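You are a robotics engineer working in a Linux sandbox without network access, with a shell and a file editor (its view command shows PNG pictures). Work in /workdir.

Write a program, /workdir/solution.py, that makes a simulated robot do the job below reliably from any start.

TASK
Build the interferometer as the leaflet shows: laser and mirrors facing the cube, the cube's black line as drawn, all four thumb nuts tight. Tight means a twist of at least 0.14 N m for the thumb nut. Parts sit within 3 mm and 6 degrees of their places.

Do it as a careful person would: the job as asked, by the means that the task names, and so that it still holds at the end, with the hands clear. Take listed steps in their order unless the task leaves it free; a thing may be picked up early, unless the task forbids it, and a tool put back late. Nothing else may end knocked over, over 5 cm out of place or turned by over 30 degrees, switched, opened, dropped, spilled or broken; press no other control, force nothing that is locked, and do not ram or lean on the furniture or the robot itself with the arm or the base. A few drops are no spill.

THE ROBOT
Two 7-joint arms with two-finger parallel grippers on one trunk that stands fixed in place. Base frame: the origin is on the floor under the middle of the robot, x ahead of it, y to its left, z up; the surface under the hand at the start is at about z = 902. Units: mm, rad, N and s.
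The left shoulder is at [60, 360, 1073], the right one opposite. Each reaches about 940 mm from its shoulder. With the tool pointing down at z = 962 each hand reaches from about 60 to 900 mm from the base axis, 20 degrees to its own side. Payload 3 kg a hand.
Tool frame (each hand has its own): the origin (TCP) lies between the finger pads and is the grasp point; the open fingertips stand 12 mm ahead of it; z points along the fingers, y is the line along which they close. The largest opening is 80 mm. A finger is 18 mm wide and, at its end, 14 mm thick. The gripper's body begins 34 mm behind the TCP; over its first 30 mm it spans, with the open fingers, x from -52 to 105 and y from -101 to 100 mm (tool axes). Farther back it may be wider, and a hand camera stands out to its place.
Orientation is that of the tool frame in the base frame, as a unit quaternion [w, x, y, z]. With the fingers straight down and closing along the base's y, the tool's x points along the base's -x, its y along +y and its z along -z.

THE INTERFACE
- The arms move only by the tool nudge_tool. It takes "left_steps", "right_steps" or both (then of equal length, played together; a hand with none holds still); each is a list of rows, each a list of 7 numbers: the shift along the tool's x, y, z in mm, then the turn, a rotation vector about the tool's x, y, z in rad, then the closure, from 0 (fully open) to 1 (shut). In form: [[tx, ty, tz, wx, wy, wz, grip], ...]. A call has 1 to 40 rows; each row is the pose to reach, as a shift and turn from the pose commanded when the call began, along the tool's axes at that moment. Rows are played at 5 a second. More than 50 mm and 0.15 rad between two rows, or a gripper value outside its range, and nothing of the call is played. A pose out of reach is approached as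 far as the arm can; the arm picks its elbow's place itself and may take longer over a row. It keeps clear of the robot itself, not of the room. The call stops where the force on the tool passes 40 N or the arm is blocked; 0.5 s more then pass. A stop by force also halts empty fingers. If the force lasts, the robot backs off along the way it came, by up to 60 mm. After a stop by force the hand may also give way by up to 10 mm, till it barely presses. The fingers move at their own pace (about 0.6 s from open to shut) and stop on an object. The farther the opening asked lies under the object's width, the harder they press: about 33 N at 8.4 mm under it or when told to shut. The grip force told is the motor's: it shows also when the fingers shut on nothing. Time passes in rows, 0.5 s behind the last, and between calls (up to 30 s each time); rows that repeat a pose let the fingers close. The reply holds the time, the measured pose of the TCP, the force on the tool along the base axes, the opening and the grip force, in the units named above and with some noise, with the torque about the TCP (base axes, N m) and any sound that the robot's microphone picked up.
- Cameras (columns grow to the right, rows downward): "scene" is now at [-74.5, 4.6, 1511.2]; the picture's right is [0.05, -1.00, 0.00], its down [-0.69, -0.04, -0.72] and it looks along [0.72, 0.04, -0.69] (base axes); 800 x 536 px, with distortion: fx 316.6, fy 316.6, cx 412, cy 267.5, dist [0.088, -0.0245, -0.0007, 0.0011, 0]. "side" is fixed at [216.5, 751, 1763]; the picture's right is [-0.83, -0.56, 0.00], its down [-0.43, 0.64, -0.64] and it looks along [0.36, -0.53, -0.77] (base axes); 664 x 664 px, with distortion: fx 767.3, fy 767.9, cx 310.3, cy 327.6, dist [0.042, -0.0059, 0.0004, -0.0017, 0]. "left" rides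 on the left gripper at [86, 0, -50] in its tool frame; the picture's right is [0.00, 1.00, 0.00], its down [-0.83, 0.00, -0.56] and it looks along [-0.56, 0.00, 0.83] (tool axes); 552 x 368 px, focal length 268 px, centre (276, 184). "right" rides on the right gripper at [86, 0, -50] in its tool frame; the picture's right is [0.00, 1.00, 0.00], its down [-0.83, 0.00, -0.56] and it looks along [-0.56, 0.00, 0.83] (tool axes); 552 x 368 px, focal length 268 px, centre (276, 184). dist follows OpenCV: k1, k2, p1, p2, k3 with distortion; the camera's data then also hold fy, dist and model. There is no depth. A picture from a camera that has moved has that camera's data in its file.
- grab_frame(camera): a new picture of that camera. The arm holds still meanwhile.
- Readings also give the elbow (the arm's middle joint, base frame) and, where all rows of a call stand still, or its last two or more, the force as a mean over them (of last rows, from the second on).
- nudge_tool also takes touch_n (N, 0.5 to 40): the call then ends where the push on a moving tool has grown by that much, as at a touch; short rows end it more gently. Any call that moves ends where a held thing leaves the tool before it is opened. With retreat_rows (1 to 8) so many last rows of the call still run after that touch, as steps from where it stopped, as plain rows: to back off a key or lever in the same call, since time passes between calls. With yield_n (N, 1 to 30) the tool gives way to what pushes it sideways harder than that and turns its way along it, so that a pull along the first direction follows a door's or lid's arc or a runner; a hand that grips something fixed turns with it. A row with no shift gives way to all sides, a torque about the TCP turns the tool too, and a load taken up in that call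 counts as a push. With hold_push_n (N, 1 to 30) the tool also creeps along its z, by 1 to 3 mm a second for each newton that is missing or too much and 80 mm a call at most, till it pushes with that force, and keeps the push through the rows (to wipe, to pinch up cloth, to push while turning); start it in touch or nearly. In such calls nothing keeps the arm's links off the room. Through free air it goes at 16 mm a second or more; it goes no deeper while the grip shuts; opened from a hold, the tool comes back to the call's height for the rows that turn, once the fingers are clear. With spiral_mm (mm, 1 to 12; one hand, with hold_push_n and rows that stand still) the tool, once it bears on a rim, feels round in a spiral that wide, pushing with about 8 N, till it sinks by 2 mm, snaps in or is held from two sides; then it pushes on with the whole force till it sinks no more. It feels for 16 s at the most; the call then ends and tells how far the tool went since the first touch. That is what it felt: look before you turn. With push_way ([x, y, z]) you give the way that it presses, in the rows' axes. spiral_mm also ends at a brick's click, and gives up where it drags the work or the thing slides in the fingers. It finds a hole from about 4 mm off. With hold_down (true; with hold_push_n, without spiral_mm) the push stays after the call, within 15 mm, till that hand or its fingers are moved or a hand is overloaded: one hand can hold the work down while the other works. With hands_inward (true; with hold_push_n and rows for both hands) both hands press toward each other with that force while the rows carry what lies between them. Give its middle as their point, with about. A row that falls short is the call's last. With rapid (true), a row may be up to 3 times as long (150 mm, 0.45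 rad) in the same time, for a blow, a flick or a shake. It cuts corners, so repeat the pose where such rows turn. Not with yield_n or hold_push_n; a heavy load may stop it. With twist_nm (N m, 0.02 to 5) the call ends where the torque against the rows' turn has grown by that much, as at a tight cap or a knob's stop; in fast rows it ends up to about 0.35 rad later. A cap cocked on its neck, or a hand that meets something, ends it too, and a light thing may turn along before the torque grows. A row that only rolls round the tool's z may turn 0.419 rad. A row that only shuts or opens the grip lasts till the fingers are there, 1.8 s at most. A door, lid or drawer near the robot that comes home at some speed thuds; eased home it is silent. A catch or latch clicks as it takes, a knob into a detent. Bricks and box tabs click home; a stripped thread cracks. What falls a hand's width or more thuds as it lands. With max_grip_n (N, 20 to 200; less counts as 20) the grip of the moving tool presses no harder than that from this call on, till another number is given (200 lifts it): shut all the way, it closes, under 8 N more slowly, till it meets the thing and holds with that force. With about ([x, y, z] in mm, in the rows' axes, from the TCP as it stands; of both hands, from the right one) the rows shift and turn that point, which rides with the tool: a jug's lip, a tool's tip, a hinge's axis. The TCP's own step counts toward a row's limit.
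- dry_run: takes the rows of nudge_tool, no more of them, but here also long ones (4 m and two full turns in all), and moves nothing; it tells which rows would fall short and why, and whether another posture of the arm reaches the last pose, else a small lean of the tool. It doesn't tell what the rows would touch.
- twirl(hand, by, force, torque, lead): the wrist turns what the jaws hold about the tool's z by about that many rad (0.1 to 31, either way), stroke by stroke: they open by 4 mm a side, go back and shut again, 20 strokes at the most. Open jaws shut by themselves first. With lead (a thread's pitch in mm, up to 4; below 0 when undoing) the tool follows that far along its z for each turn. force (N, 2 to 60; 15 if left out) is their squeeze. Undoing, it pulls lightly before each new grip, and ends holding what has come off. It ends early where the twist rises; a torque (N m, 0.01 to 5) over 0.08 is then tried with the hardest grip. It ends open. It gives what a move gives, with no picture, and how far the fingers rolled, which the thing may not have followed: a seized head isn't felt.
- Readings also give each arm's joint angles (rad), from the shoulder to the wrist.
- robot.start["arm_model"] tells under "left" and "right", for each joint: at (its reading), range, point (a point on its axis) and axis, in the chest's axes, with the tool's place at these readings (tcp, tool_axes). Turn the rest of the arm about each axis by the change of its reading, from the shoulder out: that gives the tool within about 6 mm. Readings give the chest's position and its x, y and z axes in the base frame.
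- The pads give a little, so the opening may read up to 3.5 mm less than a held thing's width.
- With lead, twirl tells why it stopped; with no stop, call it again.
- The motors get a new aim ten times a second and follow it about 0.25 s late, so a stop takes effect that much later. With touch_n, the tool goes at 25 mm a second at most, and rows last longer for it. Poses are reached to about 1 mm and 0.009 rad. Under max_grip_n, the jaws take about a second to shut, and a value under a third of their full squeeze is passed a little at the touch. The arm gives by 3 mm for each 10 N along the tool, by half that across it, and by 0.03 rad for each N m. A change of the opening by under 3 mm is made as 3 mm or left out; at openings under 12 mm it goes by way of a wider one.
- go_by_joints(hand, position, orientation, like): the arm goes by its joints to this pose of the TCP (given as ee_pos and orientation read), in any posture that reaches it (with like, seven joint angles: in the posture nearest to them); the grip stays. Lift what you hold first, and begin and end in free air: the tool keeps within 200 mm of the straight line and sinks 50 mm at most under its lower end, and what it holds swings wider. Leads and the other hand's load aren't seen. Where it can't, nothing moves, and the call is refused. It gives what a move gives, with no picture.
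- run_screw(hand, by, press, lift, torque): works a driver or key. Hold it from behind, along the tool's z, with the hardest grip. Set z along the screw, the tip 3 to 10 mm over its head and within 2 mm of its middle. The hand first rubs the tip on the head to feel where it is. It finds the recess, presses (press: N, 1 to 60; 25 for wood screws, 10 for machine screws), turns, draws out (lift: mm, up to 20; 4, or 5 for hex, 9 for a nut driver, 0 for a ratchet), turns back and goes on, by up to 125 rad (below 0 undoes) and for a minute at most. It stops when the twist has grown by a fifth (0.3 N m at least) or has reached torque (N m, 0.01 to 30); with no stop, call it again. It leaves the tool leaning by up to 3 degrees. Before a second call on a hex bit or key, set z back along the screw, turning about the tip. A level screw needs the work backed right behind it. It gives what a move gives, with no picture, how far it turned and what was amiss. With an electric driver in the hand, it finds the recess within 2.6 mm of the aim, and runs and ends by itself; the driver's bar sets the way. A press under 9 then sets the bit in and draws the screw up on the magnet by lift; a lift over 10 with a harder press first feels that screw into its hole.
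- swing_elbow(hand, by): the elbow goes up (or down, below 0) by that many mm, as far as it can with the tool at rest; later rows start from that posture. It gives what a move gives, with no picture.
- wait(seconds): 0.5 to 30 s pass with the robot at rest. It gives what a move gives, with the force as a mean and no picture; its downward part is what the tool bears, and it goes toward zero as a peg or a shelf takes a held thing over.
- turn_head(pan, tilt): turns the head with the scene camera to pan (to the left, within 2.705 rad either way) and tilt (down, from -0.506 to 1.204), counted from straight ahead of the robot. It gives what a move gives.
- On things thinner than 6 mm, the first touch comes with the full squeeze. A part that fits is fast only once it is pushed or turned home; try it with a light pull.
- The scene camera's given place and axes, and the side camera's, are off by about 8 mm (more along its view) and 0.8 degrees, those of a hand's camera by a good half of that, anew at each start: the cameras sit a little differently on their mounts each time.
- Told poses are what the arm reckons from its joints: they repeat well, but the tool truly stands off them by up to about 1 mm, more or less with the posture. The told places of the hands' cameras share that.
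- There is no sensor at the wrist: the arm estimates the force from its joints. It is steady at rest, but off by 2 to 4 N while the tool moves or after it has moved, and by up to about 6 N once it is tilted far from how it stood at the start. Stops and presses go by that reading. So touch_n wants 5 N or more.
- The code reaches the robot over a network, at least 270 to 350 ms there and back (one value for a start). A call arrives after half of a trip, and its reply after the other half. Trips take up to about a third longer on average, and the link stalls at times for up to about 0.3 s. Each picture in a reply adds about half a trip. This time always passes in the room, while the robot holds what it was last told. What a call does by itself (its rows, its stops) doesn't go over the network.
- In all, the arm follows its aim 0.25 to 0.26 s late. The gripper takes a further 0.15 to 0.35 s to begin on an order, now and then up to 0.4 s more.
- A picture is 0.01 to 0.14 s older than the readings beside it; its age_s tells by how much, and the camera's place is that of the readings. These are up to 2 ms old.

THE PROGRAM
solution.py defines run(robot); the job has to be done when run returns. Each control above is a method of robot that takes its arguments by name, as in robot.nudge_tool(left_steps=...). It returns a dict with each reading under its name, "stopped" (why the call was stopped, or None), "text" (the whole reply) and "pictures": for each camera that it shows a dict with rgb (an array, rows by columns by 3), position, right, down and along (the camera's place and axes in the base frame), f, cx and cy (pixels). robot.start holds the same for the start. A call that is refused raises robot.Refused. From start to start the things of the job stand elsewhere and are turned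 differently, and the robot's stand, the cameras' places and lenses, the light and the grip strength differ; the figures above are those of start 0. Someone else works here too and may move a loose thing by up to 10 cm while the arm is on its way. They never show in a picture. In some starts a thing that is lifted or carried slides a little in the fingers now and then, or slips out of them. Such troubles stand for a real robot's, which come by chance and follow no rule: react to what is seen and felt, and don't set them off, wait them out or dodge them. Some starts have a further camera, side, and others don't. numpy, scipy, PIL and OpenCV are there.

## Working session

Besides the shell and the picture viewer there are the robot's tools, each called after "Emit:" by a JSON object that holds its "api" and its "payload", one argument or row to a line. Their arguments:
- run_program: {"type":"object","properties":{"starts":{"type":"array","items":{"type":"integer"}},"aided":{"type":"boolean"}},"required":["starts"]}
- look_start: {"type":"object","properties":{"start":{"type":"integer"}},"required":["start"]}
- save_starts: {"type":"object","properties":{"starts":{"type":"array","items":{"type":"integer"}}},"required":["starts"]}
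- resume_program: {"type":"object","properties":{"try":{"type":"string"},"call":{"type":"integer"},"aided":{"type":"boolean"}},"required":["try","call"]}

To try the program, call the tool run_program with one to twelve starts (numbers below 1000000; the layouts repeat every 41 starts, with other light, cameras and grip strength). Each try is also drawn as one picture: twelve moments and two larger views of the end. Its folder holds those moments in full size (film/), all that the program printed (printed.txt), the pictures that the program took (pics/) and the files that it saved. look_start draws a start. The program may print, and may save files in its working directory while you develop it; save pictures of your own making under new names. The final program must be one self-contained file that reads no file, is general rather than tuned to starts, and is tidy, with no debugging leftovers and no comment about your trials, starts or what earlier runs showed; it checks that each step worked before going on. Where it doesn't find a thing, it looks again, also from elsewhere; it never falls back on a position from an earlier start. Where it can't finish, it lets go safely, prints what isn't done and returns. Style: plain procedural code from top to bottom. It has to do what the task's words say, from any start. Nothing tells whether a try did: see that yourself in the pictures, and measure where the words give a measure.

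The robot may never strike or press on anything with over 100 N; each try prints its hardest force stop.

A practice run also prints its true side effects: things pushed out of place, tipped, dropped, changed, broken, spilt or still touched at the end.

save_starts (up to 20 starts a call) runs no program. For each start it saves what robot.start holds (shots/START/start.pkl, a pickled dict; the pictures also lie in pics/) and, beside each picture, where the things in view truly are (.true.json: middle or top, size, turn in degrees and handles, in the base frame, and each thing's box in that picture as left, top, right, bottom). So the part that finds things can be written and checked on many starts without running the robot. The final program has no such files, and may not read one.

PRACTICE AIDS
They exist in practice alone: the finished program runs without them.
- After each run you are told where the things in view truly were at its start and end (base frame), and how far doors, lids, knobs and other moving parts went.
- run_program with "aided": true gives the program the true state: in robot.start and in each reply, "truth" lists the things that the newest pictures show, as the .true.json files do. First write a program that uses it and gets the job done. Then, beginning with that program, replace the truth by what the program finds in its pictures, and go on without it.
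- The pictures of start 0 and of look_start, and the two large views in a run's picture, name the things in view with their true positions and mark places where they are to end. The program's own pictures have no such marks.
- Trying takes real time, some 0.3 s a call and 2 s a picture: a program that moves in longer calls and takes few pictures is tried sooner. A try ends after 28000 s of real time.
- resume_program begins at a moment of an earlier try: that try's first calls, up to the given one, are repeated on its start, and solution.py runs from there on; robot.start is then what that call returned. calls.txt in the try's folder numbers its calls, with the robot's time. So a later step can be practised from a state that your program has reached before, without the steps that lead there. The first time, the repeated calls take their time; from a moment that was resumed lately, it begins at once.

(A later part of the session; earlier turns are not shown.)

```bash
cd /workdir; cat src/p1.py src/p2.py src/p3.py
```

```text
"""Build a Michelson interferometer on its base plate with two arms and their hand cameras.

Every part has a small solid model. Fitting the models' edges to pictures calibrates the cameras, finds the parts,
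measures how a part sits in the fingers and checks each finished step. Units: mm, rad, N.
"""
import itertools

import cv2
import numpy as np
from scipy.spatial import ConvexHull
from scipy.spatial.transform import Rotation

inv = np.linalg.inv
norm = np.linalg.norm
EYE = np.eye(3)
UP = EYE[2]
HANDS = ('left', 'right')
world = {}


# Frames

def frame(rotation=EYE, origin=(0, 0, 0)):
    out = np.eye(4)
    out[:3, :3] = rotation
    out[:3, 3] = origin
    return out


def turn(vector):
    return cv2.Rodrigues(np.array(vector, float))[0]


def upright(x, y, z, yaw=0.):
    return frame(turn([0, 0, yaw]), (x, y, z))


def raised(pose, height):
    return upright(0, 0, height) @ pose


def about(place, angle):
    return upright(*place, angle) @ upright(*-place)


def twist_to_frame(twist):
    return frame(turn(twist[3:]), twist[:3])


def frame_to_twist(pose):
    return np.r_[pose[:3, 3], Rotation.from_matrix(pose[:3, :3]).as_rotvec()]


def carry(pose, points):
    return np.asarray(points, float) @ pose[:3, :3].T + pose[:3, 3]


def yaw_of(pose):
    return np.arctan2(pose[1, 0] - pose[0, 1], pose[0, 0] + pose[1, 1])


def wrap(angle, period=2 * np.pi):
    return (angle + period / 2) % period - period / 2


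def unit(vectors):
    return vectors / np.maximum(norm(vectors, axis=-1, keepdims=True), 1e-9)


def dot(a, b):
    return (a * b).sum(-1, keepdims=True)


def swing(start, end):
    """The smallest rotation vector that takes one direction into another."""
    axis = np.cross(start, end)
    return (unit(axis) if norm(axis) > 1e-6 else EYE[0]) * np.arctan2(norm(axis), np.dot(start, end))


def grid(*axes):
    return np.stack(np.meshgrid(*axes, indexing='ij'), -1).astype(float)


# Solid models

def mirrored(box, axes):
    """A box (x0, x1, y0, y1, z0, z1) together with its mirror images along the given axes."""
    boxes = [list(box)]
    for axis in axes:
        boxes += [b[:2 * axis] + [-b[2 * axis + 1], -b[2 * axis]] + b[2 * axis + 2:] for b in boxes]
    return boxes


def inside(model, points, margin=0.):
    boxes = model['boxes']
    hit = ((points[:, None] > boxes[:, :, 0] - margin) & (points[:, None] < boxes[:, :, 1] + margin)).all(2).any(1)
    for axis, centre, radius, low, high in model['rods']:
        across = norm(np.delete(points, axis, 1) - centre, axis=1)
        hit |= (across < radius + margin) & (points[:, axis] > low - margin) & (points[:, axis] < high + margin)
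    return hit


def circle(axis, centre, radius, level, count):
    """Points, tangents and outward directions round a circle."""
    angles = (np.arange(count) + .5) * 2 * np.pi / count
    first, second = np.delete(EYE, axis, 0)
    radial = np.outer(np.cos(angles), first) + np.outer(np.sin(angles), second)
    middle = np.insert(np.array(centre, float), axis, level)
    return middle + radius * radial, np.cross(EYE[axis], radial), radial


CONVEX, CONCAVE, FLAT, OUTLINE, LINE = range(5)


def make_model(boxes=(), rods=(), holes=(), marks=(), spacing=2., **more):
    """A body made of boxes and rods, with samples of its edges, hole rims and printed marks.

    A rod is (axis, centre, radius, low, high), a hole (axis, centre, radius, level, side) and a mark
    (start, end, face normal, type). An edge sample holds place, direction, the normals of two faces and its type.
    """
    model = dict(boxes=np.array(boxes, float).reshape(-1, 3, 2), rods=list(rods), **more)
    rows = []
    for box, axis, i, j in itertools.product(model['boxes'], range(3), (0, 1), (0, 1)):
        a, b = [k for k in range(3) if k != axis]
        count = max(1, round((box[axis, 1] - box[axis, 0]) / spacing))
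        points = np.empty((count, 3))
        points[:, axis] = box[axis, 0] + (np.arange(count) + .5) / count * (box[axis, 1] - box[axis, 0])
        points[:, a], points[:, b] = box[a, i], box[b, j]
        n1, n2 = EYE[a] * (2 * i - 1), EYE[b] * (2 * j - 1)
        beside1, beside2, across = [inside(model, points + .2 * way) for way in (n1 - n2, n2 - n1, n1 + n2)]
        for keep, m1, m2, sort in ((~beside1 & ~beside2 & ~across, n1, n2, CONVEX),
                                   (beside1 & ~beside2 & across, -n1, n2, CONCAVE),
                                   (~beside1 & beside2 & across, n1, -n2, CONCAVE)):
            rows += [np.r_[point, EYE[axis], m1, m2, sort] for point in points[keep]]
    model['pieces'] = [grid(*box).reshape(-1, 3) for box in model['boxes']]
    for axis, centre, radius, low, high in model['rods']:
        model['pieces'].append(np.vstack([circle(axis, centre, radius, level, 24)[0] for level in (low, high)]))
        for level, side in ((low, -1), (high, 1)):
            for point, way, out in zip(*circle(axis, centre, radius, level, max(10, round(8 * radius / spacing)))):
                if not inside(model, (point + .2 * (out + side * EYE[axis]))[None])[0]:
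                    rows.append(np.r_[point, way, out, side * EYE[axis], CONVEX])
    for axis, centre, radius, level, side in holes:
        for point, way, _ in zip(*circle(axis, centre, radius, level, max(14, round(8 * radius / spacing)))):
            rows.append(np.r_[point, way, side * EYE[axis], side * EYE[axis], FLAT])
    for start, end, normal, sort in marks:
        along = np.subtract(end, start)
        count = max(1, round(norm(along) / spacing))
        rows += [np.r_[start + along * (k + .5) / count, unit(along), normal, normal, sort] for k in range(count)]
    model['edges'] = np.array(rows).reshape(-1, 13)
    model['corners'] = np.vstack(model['pieces'])
    model['middle'] = (model['corners'].min(0) + model['corners'].max(0)) / 2
    model['radius'] = norm(model['corners'] - model['middle'], axis=1).max()
    return model


def filling(model):
    """Points spread evenly through a model's body."""
    if 'filling' not in model:
        cells = grid(*np.linspace(model['corners'].min(0), model['corners'].max(0), 25).T).reshape(-1, 3)
        model['filling'] = cells[inside(model, cells)]
    return model['filling']


def centre_of_mass(model):
    if 'centre of mass' not in model:
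        model['centre of mass'] = filling(model).mean(0)
    return model['centre of mass']


def blocked(model, points, eye):
    """Which of the points the model hides from the eye (all in the model's frame)."""
    rays = eye - points
    rays = np.where(abs(rays) < 1e-9, 1e-9, rays)
    spans = (model['boxes'][None] - points[:, None, :, None]) / rays[:, None, :, None]
    enter, leave = spans.min(3).max(2), spans.max(3).min(2)
    hit = ((enter < leave) & (leave > 0) & (enter < 1)).any(1)
    for axis, centre, radius, low, high in model['rods']:
        offset, way = np.delete(points, axis, 1) - centre, np.delete(rays, axis, 1)
        a, b = (way ** 2).sum(1), (offset * way).sum(1)
        root = np.sqrt(np.maximum(b * b - a * ((offset ** 2).sum(1) - radius ** 2), 0))
        ends = (np.array([low, high]) - points[:, axis, None]) / rays[:, axis, None]
        enter, leave = np.maximum((-b - root) / a, ends.min(1)), np.minimum((-b + root) / a, ends.max(1))
        hit |= (enter < leave) & (leave > 0) & (enter < 1)
    return hit


# The kit. Each part's origin is the middle of its underside. 'turns' is its symmetry about z. A 'marked' part has
# faces that differ only in their marks. A grip is a closing axis and the box that can be pinched along it.

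def through(places, top, radius=3.5):
    return [(2, place, radius, level, side) for place in places for level, side in ((0, -1), (top, 1))]


def make_cell(colour, turns, optic_sides):
    body = (-4.5, 4.5, -20, 20, 0, 54)
    return make_model([body], holes=[(0, (0, 20), 13.5, 4.5 * side, side) for side in optic_sides],
                      colour=colour, turns=turns, marked=True, grips=[(0, body[:4] + (38, 54)), (0, body[:4] + (0, 4)), (1, body)])


CUBE = (-12.7, 12.7, -12.7, 12.7, 0, 25.4)
TRIANGLE = [(14, -8.3, 28), (14, 8.3, 28), (28.4, 0, 28)]
MODELS = {
    'cell mount': make_model(
        [(-37.5, 37.4, -19.8, 19.8, 0, 10), (-37.5, -20, -23.8, 23.8, 10, 19.7), (-23.9, -20, -20.6, 20.6, 19.7, 45)]
        + mirrored((-37.5, -20, 20.6, 23.8, 19.7, 45), [1]) + mirrored((-37.5, -34, 15.4, 20.6, 19.7, 45), [1]),
        [(0, (-13.9, 37), 4.8, -20, -11), (0, (13.8, 25), 4.8, -20, -11)], through([(-4.4, 0), (23.6, 0)], 10),
        colour='black', turns=1, meets=(23.6, 0, 0),
        grips=[(1, (-37.5, -20, -24, 24, 10, 45)), (1, (-5, 37, -20, 20, 0, 10)), (0, (-37.7, -19.7, -24, 24, 10, 45)),
               (2, (-5, 37, -20, 20, 0, 10))]),
    'lens holder': make_model(
        [(-11.8, 11.8, -23.85, 23.85, 0, 20)] + mirrored((-8.85, 8.85, 20.6, 23.85, 20, 45), [1])
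        + mirrored((5.1, 8.85, 15.3, 20.6, 20, 45), [0, 1]), holes=through([(0, -14), (0, 14)], 20),
        colour='black', turns=2,
        grips=[(1, (-9, 9, -24, 24, 0, 45)), (0, (-12, 12, -24, 24, 0, 20)), (0, (-9, 9, -24, 24, 30, 45))]),
    'prism table': make_model(
        [(-16.4, 16.4, -27, 27, 0, 27.3)] + mirrored((13.5, 16.3, -16.3, 16.3, 27.3, 32), [0])
        + mirrored((-13.5, 13.5, 13.5, 16.3, 27.3, 32), [1]), holes=through([(0, -21), (0, 21)], 27.3),
        colour='brass', turns=2, grips=[(0, (-16.5, 16.5, -27, 27, 0, 32)), (1, (-16.5, 16.5, -27, 27, 0, 27))]),
    'splitter cube': make_model(
        [CUBE], marks=[((-11 + side, -11 - side, 25.4), (11 + side, 11 - side, 25.4), UP, FLAT) for side in (-1.05, 1.05)],
        colour='white', turns=2, marked=True, grips=[(axis, CUBE) for axis in range(3)]),
    'viewing screen': make_model(
        [(-40, 40, -12, 12, 0, 11.5), (-26, 26, -2, 2, 11.5, 68)], holes=through([(-32.5, 0), (32.5, 0)], 11.5),
        colour='white', coloured_above=12, turns=2,
        grips=[(1, (-26, 26, -2, 2, 25, 68)), (0, (-26, 26, -2, 2, 20, 68)), (1, (-40, 40, -12, 12, 0, 11.5))]),
    'laser riser': make_model(
        [(-35.9, 35.9, -29.5, 29.5, 0, 26.1)] + mirrored((33, 35.9, -17.5, 17.5, 26.1, 31), [0])
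        + mirrored((14.3, 33, 14.75, 17.5, 26.1, 31), [0, 1]), holes=through([(0, -23.5), (0, 23.5)], 26.1),
        colour='slate', turns=2, grips=[(1, (-36, 36, -29.5, 29.5, 0, 26)), (0, (-36, 36, -29.5, 29.5, 0, 26))]),
    'laser head': make_model(
        [(-31.8, 31.8, -13.7, 13.7, 0, 28)], [(0, (0, 14), 6.8, 31.8, 39.5)],
        marks=[(TRIANGLE[k - 1], TRIANGLE[k], UP, FLAT) for k in range(3)], colour='green', turns=1, marked=True,
        grips=[(1, (-32, 32, -14, 14, 0, 28)), (2, (-32, 32, -14, 14, 0, 28)), (0, (-31.8, 39.5, -6, 6, 8, 20))]),
    'clamp bridge': make_model(
        [(-8.8, 8.8, -30.9, 30.9, 28.5, 36)] + mirrored((-8.8, 8.8, 15.8, 30.9, 0, 28.5), [1]),
        holes=through([(0, -23.5), (0, 23.5)], 36), colour='orange', turns=2,
        grips=[(1, (-9, 9, -31, 31, 0, 36)), (0, (-9, 9, -31, 31, 0, 36))]),
    'thumb nut': make_model(
        rods=[(2, (0, 0), 6.5, 0, 9), (2, (0, 0), 10.6, 9, 21)], holes=through([(0, 0)], 21, 3), spacing=1.5,
        colour='brass', turns=24, thread=6, grips=[(1, (-5, 5, -11, 11, 9, 21))]),
    'mirror cell': make_cell('red', 1, [-1]),
    'lens cell': make_cell('blue', 2, [-1, 1]),
}
RACK_BOX, RACK_FLOOR = (-80, 80, -30, 30, 0, 20), 4
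RACK_SLOTS = {'lens cell': [-55], 'mirror cell': [0, 55]}
RACK = make_model([RACK_BOX], spacing=4.)

# Colours as ranges of log(brightness / table's brightness), log(red / green) and log(green / blue).
COLOURS = {
    'red': [(-9, 9), (.62, 9), (-.2, .42)], 'orange': [(-9, 9), (.42, .85), (.45, 9)], 'brass': [(-9, 9), (.05, .4), (.4, 9)],
    'green': [(-9, 9), (-9, -.3), (.1, 9)], 'blue': [(-9, 9), (-9, -.15), (-9, -.22)], 'black': [(-9, 0), (-.25, .3), (-.25, .35)],
    'slate': [(.2, 1.6), (-.2, -.01), (-.15, .08)], 'white': [(.4, 9), (-.3, .15), (-.1, .28)],
}

# The bench in the plate's frame, whose origin is the red cross on its top face.
PLATE_AREA = (-100, 150, -150, 200)
MAT_AREAS = [(-125, 175, 220, 475), (-125, 175, -425, -170)]
WORK_AREA = (-380, 425, -531, 582)
POSTS, POST_RADIUS = [(-378, 610), (-378, -560)], 17
FURNITURE = [((-999, 999, 593, 999), 30), ((-999, 999, -999, -543), 30), ((440, 999, 360, 560), 200)] + [
    ((x - POST_RADIUS, x + POST_RADIUS, y - POST_RADIUS, y + POST_RADIUS), 999) for x, y in POSTS]
TABLE_LEVEL, MAT_LEVEL = -12., -10.
PINS = [(21, 0), (-21, 0), (14, 65), (-14, 65), (-73, 32.5), (-73, -32.5), (99.4, 0), (0, -99.4)]
STUDS = [((127.4, 0), 25), ((0, -127.4), 25), ((23.5, 147), 78), ((-23.5, 147), 78)]
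PLATE_CORNERS = [(-99.5, -149.5, 0), (149.7, -149.5, 0), (149.7, 199.7, 0), (-99.5, 199.7, 0)]
PLATE = make_model(
    rods=[(2, pin, 3, 0, 8) for pin in PINS] + [(2, stud, 2.8, 0, top) for stud, top in STUDS], spacing=4.,
    marks=[(PLATE_CORNERS[k - 1], PLATE_CORNERS[k], turn([0, 0, k * np.pi / 2]) @ [1, 0, .2], FLAT) for k in range(4)]
    + [((-70, 0, 0), (73, 0, 0), UP, LINE), ((0, -73, 0), (0, 105, 0), UP, LINE)])
PLATE['edges'] = PLATE['edges'][PLATE['edges'][:, 12] != CONVEX]
PLATE['pieces'] = [piece + 2 * UP for piece in PLATE['pieces']]  # pins and studs end in tapered tips
PLATE_BODY = make_model([PLATE_AREA + (TABLE_LEVEL, -.5)], spacing=100.)

# The leaflet leans back from its lower edge and stands on a sheet. It is looked for behind the plate.
LEAFLET_AREA = (-1, 205, -213, 213)
LEAFLET_LEAN = frame(turn([0, .525, 0]))
LEAFLET = make_model([(.5, 3, -210, 210, 0, 300)], spacing=6.)
LEAFLET['edges'] = LEAFLET['edges'][LEAFLET['edges'][:, 0] == .5]
BEHIND_PLATE = upright(184, 25, TABLE_LEVEL)

# The leaflet's steps: the part, its place, how far it is lowered from its first touch, and the step that it sits in.
QUARTER = np.pi / 2
STEPS = [
    ('cell mount', upright(103.8, 0, 0), 27, None),
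    ('cell mount', upright(0, -103.8, 0, -QUARTER), 27, None),
    ('thumb nut', upright(127.4, 0, 10), 17, None),
    ('thumb nut', upright(0, -127.4, 10), 17, None),
    ('mirror cell', upright(74.9, 0, 20), 25, 0),
    ('mirror cell', upright(0, -74.9, 20, -QUARTER), 25, 1),
    ('prism table', upright(0, 0, 0, QUARTER), 10, None),
    ('splitter cube', upright(0, 0, 27.3, QUARTER), 5, 6),
    ('laser riser', upright(0, 147, 0, QUARTER), 80, None),
    ('laser head', upright(0, 147, 26.1, -QUARTER), 5, 8),
    ('clamp bridge', upright(0, 147, 26.1, QUARTER), 54, None),
    ('thumb nut', upright(23.5, 147, 62.1), 18, None),
    ('thumb nut', upright(-23.5, 147, 62.1), 18, None),
    ('lens holder', upright(0, 65, 0, QUARTER), 10, None),
    ('lens cell', upright(0, 65, 20, QUARTER), 25, 13),
    ('viewing screen', upright(-73, 0, 0, QUARTER), 10, None),
]


# Pictures and edge fitting

def finger_model(width):
    half = width / 2
    return make_model(mirrored((-10, 10, half - .5, half + 15, -12, 13), [1])
                      + mirrored((-12, 12, half + 5, half + 30, -34, -8), [1]), spacing=100.)


def told_camera(picture):
    axes = np.array([picture['right'], picture['down'], picture['along']]).T
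    return frame(Rotation.from_matrix(axes).as_matrix(), picture['position'])


def make_view(picture, camera, screens=(), **more):
    """A picture without distortion, prepared for edge search. Screens are (model, pose) pairs that hide things."""
    rgb = np.ascontiguousarray(picture['rgb'])
    f, centre = picture['f'], np.array([picture['cx'], picture['cy']]) - .5
    if np.any(picture.get('dist', 0)):
        lens = np.array([[f, 0, centre[0]], [0, picture.get('fy', f), centre[1]], [0, 0, 1]])
        plain = np.array([[f, 0, centre[0]], [0, f, centre[1]], [0, 0, 1]])
        rgb = cv2.undistort(rgb, lens, np.array(picture['dist'], float), None, plain)
    image = np.sqrt(rgb.astype(np.float32) + 8) * 9.24
    grey = image.mean(2, keepdims=True)
    return dict(rgb=rgb, image=grey + .7 * (image - grey), camera=camera, f=f, centre=centre, screens=list(screens), **more)


def project(view, points):
    """Pixels of points given in the camera's frame."""
    return points[..., :2] / np.maximum(points[..., 2:], 1.) * view['f'] + view['centre']


def sample(image, pixel, method=cv2.INTER_LINEAR):
    pixel = pixel.astype(np.float32)
    return cv2.remap(image, pixel[..., 0], pixel[..., 1], method, borderMode=cv2.BORDER_REPLICATE)


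def in_picture(view, points):
    place = carry(inv(view['camera']), points)
    pixel = project(view, place)
    return (place[..., 2] > 20) & (pixel > 4).all(-1) & (pixel < np.array(view['rgb'].shape[1::-1]) - 5).all(-1)


def unhidden(view, points, others=()):
    """Which points of the room the view shows past its screens and other (model, pose) pairs."""
    shown = in_picture(view, points)
    eye = view['camera'][:3, 3]
    for model, pose in list(others) + view['screens']:
        rays, middle = unit(points - eye), carry(pose, model['middle']) - eye
        near = shown & (norm(np.cross(rays, middle), axis=1) < model['radius'])
        if near.any():
            shown[near] = ~blocked(model, carry(inv(pose), points[near]), carry(inv(pose), eye))
    return shown


def visible_edges(model, pose, view, others=()):
    """The model's edge samples that the view shows."""
    eye = carry(inv(pose), view['camera'][:3, 3])
    rows = [model['edges']]
    for axis, centre, radius, low, high in model['rods']:
        offset = np.delete(eye, axis) - centre
        opening = np.arccos(min(radius / max(norm(offset), 1e-6), 1.))
        levels = np.arange(low + 1, high - .5, 2.)
        for angle in np.arctan2(offset[1], offset[0]) + np.array([-opening, opening]):
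            radial = np.insert([np.cos(angle), np.sin(angle)], axis, 0)
            points = np.insert(np.array(centre, float), axis, 0) + radius * radial + np.outer(levels, EYE[axis])
            rows.append(np.c_[points, np.tile(np.r_[EYE[axis], radial, radial, OUTLINE], (len(levels), 1))])
    rows = np.vstack(rows)
    sight = unit(eye - rows[:, :3])
    face1, face2, sort = (sight * rows[:, 6:9]).sum(1), (sight * rows[:, 9:12]).sum(1), rows[:, 12]
    keep = np.where(sort == CONVEX, np.maximum(face1, face2) > .05, (np.minimum(face1, face2) > .15) | (sort == OUTLINE))
    rows = rows[keep & (abs((sight * rows[:, 3:6]).sum(1)) < .96)]
    lifted = carry(pose, rows[:, :3] + .3 * (rows[:, 6:9] + rows[:, 9:12]))
    return rows[unhidden(view, lifted, [(model, pose)] + list(others))]


def edge_pixels(rows, to_camera, view):
    """Pixels of edge samples and the edges' unit normals in the picture."""
    pixel = project(view, carry(to_camera, rows[:, :3]))
    along = unit(project(view, carry(to_camera, rows[:, :3] + .1 * rows[:, 3:6])) - pixel)
    return pixel, along[:, ::-1] * [-1, 1]


def match_edges(view, pixel, normal, is_line, reach):
    """The best step of brightness or colour (or thin dark line) across each edge sample: offset and strength."""
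    steps = np.arange(-reach - 2, reach + 2.1, .5)
    across = pixel[:, None] + steps[:, None] * normal[:, None]
    along = normal[:, None, ::-1] * [-1, 1]
    profile = np.mean([sample(view['image'], across + k * along, cv2.INTER_CUBIC) for k in range(-2, 3)], 0)
    step = norm(profile[:, 5:-1] + profile[:, 4:-2] - profile[:, 2:-4] - profile[:, 1:-5], axis=2) / 2
    dip = (profile[:, 6:] + profile[:, :-6] - 2 * profile[:, 3:-3])[..., 1:].mean(2)
    response = np.where(is_line[:, None], dip, step)
    before, at, after = response[:, :-2], response[:, 1:-1], response[:, 2:]
    strength = np.where((at >= before) & (at > after), np.maximum(at, 0), 0)
    offset = steps[4:-4] + np.clip(.25 * (before - after) / np.minimum(before - 2 * at + after, -1e-6), -.5, .5)
    best = (np.sqrt(strength) * np.exp(-1.4 * (offset / reach) ** 2)).argmax(1)[:, None]
    return np.take_along_axis(offset, best, 1)[:, 0], np.take_along_axis(strength, best, 1)[:, 0]


def spread(shift, rise, tilt, spin):
    return np.array([shift, shift, rise, tilt, tilt, spin])


FIXED = spread(1e-3, 1e-3, 1e-5, 1e-5)
ARM_WOBBLE = spread(.4, .4, .0012, .0012)
STEADY = spread(.15, .15, .0007, .0007)


def fit(bodies, views, reaches, others=(), wobble=ARM_WOBBLE, mount=FIXED):
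    """Move bodies and cameras until the bodies' edges lie on the edges in the views.

    A body is (model, pose, pivot, spread): it may move about the pivot frame by about its spread. Each camera may
    move by the wobble, and all together on their mount. Reaches are the search widths in pixels, one a round.
    """
    count = len(bodies)
    stiffness = np.concatenate([body[3] for body in bodies] + [wobble] * len(views) + [mount]) ** -2.
    state = np.zeros((count + len(views) + 1, 6))

    def current():
        return ([pivot @ twist_to_frame(x) @ inv(pivot) @ pose for (_, pose, pivot, _), x in zip(bodies, state)],
                [view['camera'] @ twist_to_frame(state[-1]) @ twist_to_frame(x) for view, x in zip(views, state[count:])])

    for reach in reaches:
        poses, cameras = current()
        matches = []
        for b, v in itertools.product(range(count), range(len(views))):
            rest = [(bodies[k][0], poses[k]) for k in range(count) if k != b] + list(others)
            rows = visible_edges(bodies[b][0], poses[b], dict(views[v], camera=cameras[v]), rest)
            if len(rows):
                pixel, normal = edge_pixels(rows, inv(cameras[v]) @ poses[b], views[v])
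                offset, strength = match_edges(views[v], pixel, normal, rows[:, 12] == LINE, reach)
                matches.append((b, v, rows[:, :3], pixel + offset[:, None] * normal, normal, strength))
        for tolerance in max(reach / 4, .4) * np.array([2, 1.4, 1, 1]):
            matrix, vector = np.diag(stiffness), -stiffness * state.ravel()
            seen, matched = np.zeros(count), np.zeros(count)
            for b, v, points, goal, normal, strength in matches:
                place = carry(inv(cameras[v]) @ poses[b], points)
                miss = ((goal - project(views[v], place)) * normal).sum(1)
                slope = np.c_[normal, -(normal * place[:, :2]).sum(1) / place[:, 2]] * views[v]['f'] / place[:, 2:]
                to_pivot = inv(bodies[b][2]) @ cameras[v]
                pull = slope @ to_pivot[:3, :3].T
                by_camera = -np.c_[slope, np.cross(place, slope)]
                jacobian = np.c_[pull, np.cross(carry(to_pivot, place) - state[b, :3], pull), by_camera, by_camera]
                weight = strength ** 2 / (strength ** 2 + 36) / (1 + (miss / tolerance) ** 2) ** 1.5 / (2 * tolerance) ** 2
                index = (6 * np.array([b, count + v, len(state) - 1])[:, None] + np.arange(6)).ravel()
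                matrix[np.ix_(index, index)] += jacobian.T @ (jacobian * weight[:, None])
                vector[index] += jacobian.T @ (miss * weight)
                seen[b] += len(miss)
                matched[b] += (strength ** 2 / (strength ** 2 + 9) * (abs(miss) < .8)).sum()
            state += np.linalg.solve(matrix, vector).reshape(-1, 6)
            poses, cameras = current()
    return dict(poses=poses, cameras=cameras, mount=twist_to_frame(state[-1]), seen=seen, support=matched / np.maximum(seen, 20))


def guess_plate(views, around, span):
    """Match the light plate, mats and leaflet against the dark table in a top view of the pictures."""
    step = 4.
    xs, ys = np.arange(-220 - span, 240 + span, step), np.arange(-500 - span, 550 + span, step)
    margin = int(span / step)
    local = grid(xs, ys, [0])[:, :, 0]
    pattern = np.zeros(local.shape[:2], np.float32)
    for x0, x1, y0, y1 in MAT_AREAS + [PLATE_AREA, (185, 300, -185, 235)]:
        pattern[(local[..., 0] > x0) & (local[..., 0] < x1) & (local[..., 1] > y0) & (local[..., 1] < y1)] = 1
    best = (0., around)
    for yaw in np.radians(np.arange(-9, 9.1, 1.5)):
        pose = around @ upright(0, 0, 0, yaw)
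        points = carry(pose, local - 6 * UP)
        total, number = 0, 0
        for view in views:
            shown = in_picture(view, points)
            grey = sample(view['rgb'], project(view, carry(inv(view['camera']), points))).mean(2)
            total, number = total + shown * (np.minimum(grey / np.percentile(grey[shown], 80), 1) - .6), number + shown
        top = (total / np.maximum(number, 1)).astype(np.float32)
        score = cv2.matchTemplate(top, pattern[margin:-margin, margin:-margin], cv2.TM_CCOEFF_NORMED)
        i, j = np.unravel_index(score.argmax(), score.shape)
        if score[i, j] > best[0]:
            best = (score[i, j], pose @ upright((i - margin) * step, (j - margin) * step, 0))
    return best
```

```bash
cd /workdir; cat src/p4.py src/p5.py
```

```text
# Moving the arms

DOWN = np.diag([-1., 1., -1.])
EMPTY = 1.5


def command(name, **arguments):
    world['calls'] = world.get('calls', 0) + 1  # DEV
    reply = getattr(world['robot'], name)(**arguments)
    world['reading'].update({key: value for key, value in reply.items() if key.startswith(HANDS)})
    plan = world['carrying']
    if plan and (opening(plan['hand']) < EMPTY or 'left the tool' in (reply.get('stopped') or '')):
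        raise RuntimeError(f'the {plan["thing"]["kind"]} slipped out of the fingers')
    return reply


def tool(hand):
    w, x, y, z = world['reading'][hand + '_orientation']
    return frame(Rotation.from_quat([x, y, z, w]).as_matrix(), world['reading'][hand + '_ee_pos'])


def opening(hand):
    return world['reading'][hand + '_width']


def posture(hand, poses):
    """For tool poses: the last joint's angle from the middle of its range, and the room left to the arm's limits."""
    shoulder, middle, half_range = world['arms'][hand]
    along = poses[..., :3, 2]
    flange = poses[..., :3, 3] - 207 * along - shoulder
    forearm = unit(flange)
    for _ in range(3):
        side = unit(forearm - along * dot(forearm, along))
        wrist = flange - 88 * side
        span = norm(wrist, axis=-1, keepdims=True)
        out = wrist / span
        dip = .21 + np.arccos(np.clip((393 ** 2 + span ** 2 - 327 ** 2) / (2 * 393 * span), -1, 1))
        forearm = out * np.cos(dip) - unit(UP - out * out[..., 2:]) * np.sin(dip)
    roll = wrap(np.arctan2(-dot(side, poses[..., :3, 1]), -dot(side, poses[..., :3, 0])) - middle)
    bend = np.arccos(np.clip(dot(forearm, along), -1, 1))
    room = np.min([712 - span, span - 240, 100 * (half_range - .2 - abs(roll)), 100 * (bend - .3)], 0)
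    return roll[..., 0], room[..., 0]


def tilt_and_yaw(pose):
    tilt = swing(-UP, pose[:3, 2])
    return tilt, yaw_of(turn(-tilt) @ pose[:3, :3] @ DOWN)


def tool_pose(place, yaw, tilt=(0, 0, 0)):
    return frame(turn(tilt) @ turn([0, 0, yaw]) @ DOWN, place)


def path(hand, start, goal, stride=35.):
    """Poses along the straight way to the goal, turning the way round that the wrist allows."""
    (tilt0, yaw0), (tilt1, yaw1) = tilt_and_yaw(start), tilt_and_yaw(goal)
    shift = goal[:3, 3] - start[:3, 3]
    for spin in sorted(wrap(yaw1 - yaw0) + np.array([0, -2, 2]) * np.pi, key=abs):
        count = int(max(norm(shift) / stride, (abs(spin) + norm(tilt1 - tilt0)) / .125)) + 1
        poses = np.array([tool_pose(start[:3, 3] + k * shift, yaw0 + k * spin, tilt0 + k * (tilt1 - tilt0))
                          for k in np.linspace(0, 1, count + 1)])
        if abs(np.diff(posture(hand, poses)[0])).max() < 2:
            break
    return poses[1:]


def play(hand, poses, **options):
    """Send poses to the arm. Returns why it stopped early, or None."""
    for first in range(0, len(poses), 20):
        base = inv(tool(hand))
        rows = [frame_to_twist(base @ pose).tolist() + [world['closure'][hand]] for pose in poses[first:first + 20]]
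        rows = stress(hand, rows)  # DEV
        stopped = command('nudge_tool', **{hand + '_steps': rows}, **options)['stopped']
        if rows[-1][6] != world['closure'][hand]: set_jaws(hand, 0)  # DEV
        if stopped:
            return stopped
    return None


def shift(hand, steps, **options):
    """Shift the tool by steps along the base axes. Axes with no step stay where they are."""
    for first in range(0, len(steps), 40):
        rows = (np.array(steps[first:first + 40]) - (steps[first - 1] if first else 0)) @ tool(hand)[:3, :3]
        rows = [[*row, 0., 0., 0., world['closure'][hand]] for row in rows.tolist()]
        stopped = command('nudge_tool', **{hand + '_steps': rows}, **options)['stopped']
        if stopped:
            return stopped
    return None


def skeleton(hand, angles):
    """The places and axes of an arm's joints, and its tool's pose, at these joint angles."""
    arm = world['arm model'][hand]
    pose, places, axes = world['chest'], [], []
    for point, axis, change in zip(arm['point'], arm['axis'], angles - arm['at']):
        places.append(carry(pose, point))
        axes.append(pose[:3, :3] @ axis)
        rotation = turn(np.multiply(change, axis))
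        pose = pose @ frame(rotation, point - rotation @ point)
    return np.array(places), np.array(axes), pose @ frame(np.transpose(arm['tool_axes']), arm['tcp'])


def joints_for(hand, angles, goal):
    """Joint angles that reach a near goal with the least change, and the way they can change with the tool at rest."""
    for _ in range(3):
        places, axes, pose = skeleton(hand, angles)
        jacobian = np.c_[np.cross(axes, pose[:3, 3] - places) / 1000, axes].T
        miss = np.r_[(goal - pose)[:3, 3] / 1000, cv2.Rodrigues(goal[:3, :3] @ pose[:3, :3].T)[0].ravel()]
        angles = angles + jacobian.T @ np.linalg.solve(jacobian @ jacobian.T + 1e-5 * np.eye(6), miss)
    return angles, np.linalg.svd(jacobian)[2][-1]


def arm_is_free(hand, angles):
    """Whether the joints keep off their limits and the arm keeps off the bench's corner posts."""
    low, high = np.transpose(world['arm model'][hand]['range'])
    places, axes, _ = skeleton(hand, angles)
    shoulder, elbow, wrist = places[0], places[3], places[5]
    spine = [elbow + 55 * axes[3], elbow - 55 * axes[3], places[2], (shoulder + places[2]) / 2, *np.linspace(elbow, wrist, 7)]
    gaps = np.maximum(abs(carry(inv(world['plate']), spine)[:, None, :2] - POSTS) - POST_RADIUS, 0)
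    return (abs(angles - (low + high) / 2) < (high - low) / 2 - .07).all() and norm(gaps, axis=2).min() > 82


def forecast(hand, angles, poses):
    """How many of the poses the arm can follow from these joint angles, and how awkward it stands by then."""
    count = 0
    for pose in poses:
        following = joints_for(hand, angles, pose)[0]
        if not arm_is_free(hand, following):
            break
        angles, count = following, count + 1
    return count, abs(angles[2])


def arrange_elbow(hand, poses, tolerance=1.):
    """Swing the elbow, if need be, to where the arm can follow most of the poses. Returns how many that are."""
    angles = np.array(world['reading'][hand + '_joint angles'])
    count, awkward = forecast(hand, angles, poses)
    if count == len(poses) and awkward < tolerance:
        return count
    here, modelled = tool(hand), skeleton(hand, angles)[2]
    best = (100 * count - awkward + .3 * tolerance, count, [])
    for side in (1, -1):
        chain, way = [angles], side * joints_for(hand, angles, modelled)[1]
        for _ in range(14):
            following, onward = joints_for(hand, chain[-1] + .3 * way, modelled)
            if not arm_is_free(hand, following) and arm_is_free(hand, chain[-1]):
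                break
            chain, way = chain + [following], onward * np.sign(onward @ way)
            count, awkward = forecast(hand, following, poses)
            best = max(best, (100 * count - awkward - .02 * len(chain), count, chain[1:]), key=lambda option: option[0])
    x, y, z, w = Rotation.from_matrix(here[:3, :3]).as_quat()
    try:
        for following in best[2]:
            command('go_by_joints', hand=hand, position=here[:3, 3].tolist(), orientation=[w, x, y, z], like=following.tolist())
    except world['robot'].Refused as refusal:
        print(f'The {hand} elbow stays short of its best place: {refusal}')
    return forecast(hand, np.array(world['reading'][hand + '_joint angles']), poses)[0]


def follow(hand, poses):
    """Go through the poses in free air."""
    while len(poses):
        count = arrange_elbow(hand, poses)
        stopped = play(hand, poses[:count]) if count else 'no room for the arm'
        miss = frame_to_twist(inv(poses[count - 1]) @ tool(hand))
        if stopped or norm(miss[:3]) > 12 or norm(miss[3:]) > .08:
            raise RuntimeError(f'the {hand} hand did not arrive ({stopped})')
        poses = poses[count:]


def go_up(hand, height):
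    follow(hand, path(hand, tool(hand), raised(tool(hand), height), 14.))


def set_jaws(hand, width):
    world['closure'][hand] = float(np.clip(1 - width / 80, 0, 1))
    command('nudge_tool', **{hand + '_steps': [[0., 0., 0., 0., 0., 0., world['closure'][hand]]]})


def snapshot(hand):
    picture = command('grab_frame', camera=hand)['pictures'][hand]
    pose = tool(hand)
    return make_view(picture, pose @ world['mount'][hand], [(finger_model(opening(hand)), pose)], hand=hand, tool=pose)


def azimuth(hand, point):
    way = point - world['arms'][hand][0]
    return np.arctan2(way[1], way[0])


def side_of(hand):
    return 1 if hand == 'left' else -1


def other_hand(hand):
    return HANDS[hand == 'left']


def parking(hand):
    """Where the idle hand waits: high up and as far out as the bench's corner post allows."""
    shoulder, side = world['arms'][hand][0], side_of(hand)
    post = carry(world['plate'], [*POSTS[hand == 'right'], 0])
    way = side * min(.15, side * azimuth(hand, post) - np.arcsin(min(128 / norm((post - shoulder)[:2]), 1)))
    return tool_pose(shoulder + [450 * np.cos(way), 450 * np.sin(way), 160], way)


# Keeping clear of things

MAP_CORNER, MAP_SIZE = np.array([-520, -700]), (1150, 1450)
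MARGINS = (1.5, 3, 5, 8, 14)


def skin(boxes, spacing):
    """Points on the faces of boxes."""
    points = []
    for box in np.reshape(boxes, (-1, 3, 2)):
        block = grid(*[np.linspace(low, high, int((high - low) / spacing) + 2) for low, high in box]).reshape(-1, 3)
        points.append(block[(block[:, :, None] == box).any((1, 2))])
    return np.vstack(points)


HAND_BODY = np.vstack(
    [skin([(-23, 23, -103, 103, -60, -33), (-54, -23, -18, 18, -86, -45), (73, 114, -17, 17, -86, -46)], 8),
     skin([(-32, 32, -103, 103, -106, -68), (32, 73, -17, 17, -106, -68)], 14)]
    + [circle(2, (0, 0), 99, level, 30)[0] for level in range(-270, -119, 30)])
FINGER = skin([(-9.5, 9.5, 0, 15, -9, 12), (-11, 11, 3, 21, -21, -13), (-12, 12, 7, 28, -33, -25)], 5)


def hand_points(width):
    finger = FINGER + [0, width / 2, 0]
    return np.vstack([finger, finger * [1, -1, 1], HAND_BODY])


def within(area, x, y):
    return (x > area[0]) & (x < area[1]) & (y > area[2]) & (y < area[3])


def ground_level(x, y):
    """The height of table, mats and plate in the plate's frame."""
    on_mat = within(MAT_AREAS[0], x, y) | within(MAT_AREAS[1], x, y)
    return np.where(within(PLATE_AREA, x, y), 0., np.where(on_mat, MAT_LEVEL, TABLE_LEVEL))


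def solids(*without):
    """Everything that stands on the bench as (model, pose) pairs."""
    found = [(thing['model'], thing['pose']) for thing in world['things']
             if thing['pose'] is not None and not any(thing is other for other in without)]
    return found + ([(RACK, world['rack'])] if world['rack'] is not None else [])


def surroundings(*without):
    """Everything that can hide a part from a camera."""
    return solids(*without) + [(LEAFLET, world['leaflet'] @ LEAFLET_LEAN), (PLATE_BODY, world['plate'])]


def height_maps(*without):
    """For each margin, how high the hand has to stay above each place of the bench."""
    x, y = np.ogrid[:MAP_SIZE[0], :MAP_SIZE[1]]
    x, y = x + MAP_CORNER[0], y + MAP_CORNER[1]
    ground = ground_level(x, y).astype(np.float32)
    height = np.full(MAP_SIZE, -50, np.float32)
    for area, level in FURNITURE:
        height[within(area, x, y)] = level
    to_leaflet = inv(world['leaflet']) @ world['plate']
    behind, beside = [row[0] * x + row[1] * y + row[3] for row in to_leaflet[:2]]
    slope = np.minimum((behind + 1) * LEAFLET_LEAN[2, 2] / LEAFLET_LEAN[0, 2], 262) + TABLE_LEVEL
    height = np.where(within(LEAFLET_AREA, behind, beside), slope, height).astype(np.float32)
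    for model, pose in solids(*without) + [(PLATE, world['plate'])]:
        for piece in model['pieces']:
            points = carry(inv(world['plate']) @ pose, piece)
            cells = np.round(points[:, :2] - MAP_CORNER).astype(np.int32)
            low, high = np.clip([cells.min(0), cells.max(0) + 1], 0, MAP_SIZE)
            patch = height[low[0]:high[0], low[1]:high[1]]
            if patch.size:
                outline = cv2.convexHull(np.ascontiguousarray((cells - low)[:, ::-1], np.int32))
                covered = cv2.fillConvexPoly(np.zeros(patch.shape, np.uint8), outline, 1) > 0
                patch[covered] = np.maximum(patch[covered], points[:, 2].max())
    maps = []
    for margin in MARGINS:
        disc = cv2.getStructuringElement(cv2.MORPH_ELLIPSE, (2 * int(margin) + 1,) * 2)
        maps.append(np.maximum(cv2.dilate(height, disc) + margin * .7, cv2.dilate(ground, disc) + 2))
    return maps


def shortfalls(maps, poses, points):
    """For each height map and pose, how far points that ride with the pose reach below that map."""
    poses = (inv(world['plate']) @ np.reshape(poses, (-1, 4, 4))).astype(np.float32)
    found = []
    for some in np.array_split(poses, len(poses) * len(points) // 100000 + 1):
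        moved = some[:, :3, :3] @ points.T.astype(np.float32) + some[:, :3, 3:]
        row, column = [np.clip(moved[:, k] - int(MAP_CORNER[k]) + .5, 0, MAP_SIZE[k] - 1).astype(np.int32) for k in (0, 1)]
        cell = row * MAP_SIZE[1] + column
        found.append([(height.ravel()[cell] - moved[:, 2]).max(1) for height in maps])
    return np.hstack(found)


def clearance(maps, poses, points):
    """For each pose, the widest margin that points riding with it keep from everything (0 if they touch)."""
    poses = np.reshape(poses, (-1, 4, 4))
    hopeful = shortfalls(maps[:1], poses, points[::17])[0] < 0
    margins = np.zeros(len(poses))
    margins[hopeful] = (np.array(MARGINS)[:, None] * (shortfalls(maps, poses[hopeful], points) < 0)).max(0)
    return margins


def routes(hand, start, goal, stride, straighten):
    """Ways to the goal as poses: the direct one, and bent ones that draw the hand in or out at either end.

    If asked, the fingers point straight down in between, with the wrist rolled a little less far than at the ends.
    """
    for pulls in itertools.product((0, 50, 120, 220, -70), repeat=2):
        stops = [start, goal]
        for end, pull in zip((start, goal), pulls):
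            way = azimuth(hand, end[:3, 3])
            stop = upright(-pull * np.cos(way), -pull * np.sin(way), 0) @ end
            if straighten:
                stop = tool_pose(stop[:3, 3], .85 * posture(hand, end)[0] - posture(hand, tool_pose(stop[:3, 3], 0))[0])
            stops[-1:-1] = [stop] * bool(pull or straighten)
        yield np.vstack([[start]] + [path(hand, a, b, stride) for a, b in zip(stops, stops[1:])])


def travel(hand, goal, load=None):
    """Go to the goal over everything on the bench.

    A load is a held thing. It gets room to slide in the fingers, but so that a fall does little harm it is carried no
    higher than that and kept away from the placed parts.
    """
    start, points, stride = tool(hand), hand_points(opening(hand)), 15. if load else 32.
    built = np.reshape([thing['pose'][:2, 3] for thing in world['things'] if load and thing['step'] is not None], (-1, 2))
    if load:
        outline = carry(load['held'], load['model']['edges'][::2, :3])
        points = np.vstack([points, outline, outline - 22 * start[2, :3]])
    maps, least_room = height_maps(load), min(0, *posture(hand, np.array([start, goal]))[1]) - 3
    for straighten in (False, True):
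        options = []
        for route in routes(hand, start, goal, stride, straighten):
            index, heights = np.arange(len(route)), route[:, 2, 3]
            needed = heights + shortfalls(maps, route, points)
            lowest = np.where((index % index[-1] > 0) & bool(load), heights.min(), heights)
            exposed = (norm(route[:, None, :2, 3] - built, axis=2) < 65).any(1)
            for widest in range(len(MARGINS)):
                floor = np.maximum(needed[np.minimum(2 * np.minimum(index, index[::-1]), widest), index], lowest)
                poses = route.copy()
                poses[:, 2, 3] = (floor - stride * np.maximum(abs(index[:, None] - index) - .5, 0)).max(1)
                cost = stride * (1 + (poses[:, 2, 3] - heights.min()) / 60 + 5 * exposed).sum() + 6000 / MARGINS[widest]
                options += [(cost, poses)] * bool(posture(hand, poses)[1].min() > least_room)
        if options:
            break
    else:
        raise RuntimeError(f'no free way for the {hand} hand')
    poses = min(options, key=lambda option: option[0])[1]
    follow(hand, np.vstack([path(hand, start, poses[0], stride), poses[1:], path(hand, poses[-1], goal, stride)]))


def viewpoint(hand, target, distance, yaw, pitch, maps):
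    """The free tool pose most like the wished one that has the target in the middle of the camera's picture.

    The yaw counts from the arm's own direction, the pitch from fingers straight down. Returns cost and pose.
    """
    changes = grid(np.arange(-12, 12) * np.pi / 12, np.arange(-.6, .85, .1) - pitch, [1, .85, 1.2]).reshape(-1, 3)
    heading = azimuth(hand, target) + yaw
    poses = np.array([frame(turn([0, 0, heading + a]) @ turn([0, -pitch - b, 0]) @ DOWN) for a, b, _ in changes])
    aims = carry(world['mount'][hand], np.outer(changes[:, 2] * distance, [0, -.1, 1]))
    poses[:, :3, 3] = target - (poses[:, :3, :3] @ aims[:, :, None])[:, :, 0]
    cost = .5 * abs(changes[:, 0]) + abs(changes[:, 1]) + 2 * abs(changes[:, 2] - 1)
    order = [k for k in np.argsort(cost) if posture(hand, poses[k])[1] > 5 and leaves_room(hand, poses[k])]
    for k in order:
        eye = (poses[k] @ world['mount'][hand])[:3, 3]
        to_leaflet = inv(world['leaflet'] @ LEAFLET_LEAN)
        hidden = blocked(LEAFLET, carry(to_leaflet, target[None]), carry(to_leaflet, eye))[0]
        if not hidden and clearance(maps, poses[k], hand_points(80))[0] >= MARGINS[-1]:
            return cost[k], poses[k]
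    return np.inf, None


def leaves_room(hand, poses):
    """Whether the hand and wrist at tool poses stay on their side of the other, parked arm."""
    other = other_hand(hand)
    way = azimuth(other, parking(other)[:3, 3])
    across = side_of(hand) * np.array([-np.sin(way), np.cos(way), 0])
    distance = (poses[..., :3, 3] - world['arms'][other][0]) @ across
    return np.minimum(distance + 40, distance - 250 * poses[..., :3, 2] @ across) > 240


def park(hand):
    if norm(tool(hand)[:3, 3] - parking(hand)[:3, 3]) > 20:
        travel(hand, parking(hand))
        arrange_elbow(hand, [parking(hand)], .3)


def look(hand, target, distance, yaw=0., pitch=-.2):
    """Take a picture of a place with the empty hand. Returns a list with the view, empty if there is none to be had."""
    pose = viewpoint(hand, target, distance, yaw, pitch, height_maps())[1]
    if pose is None:
        return []
    park(other_hand(hand))
    if world['closure'][hand] > 0:
        set_jaws(hand, 80)
    travel(hand, pose)
    return [snapshot(hand)]
```

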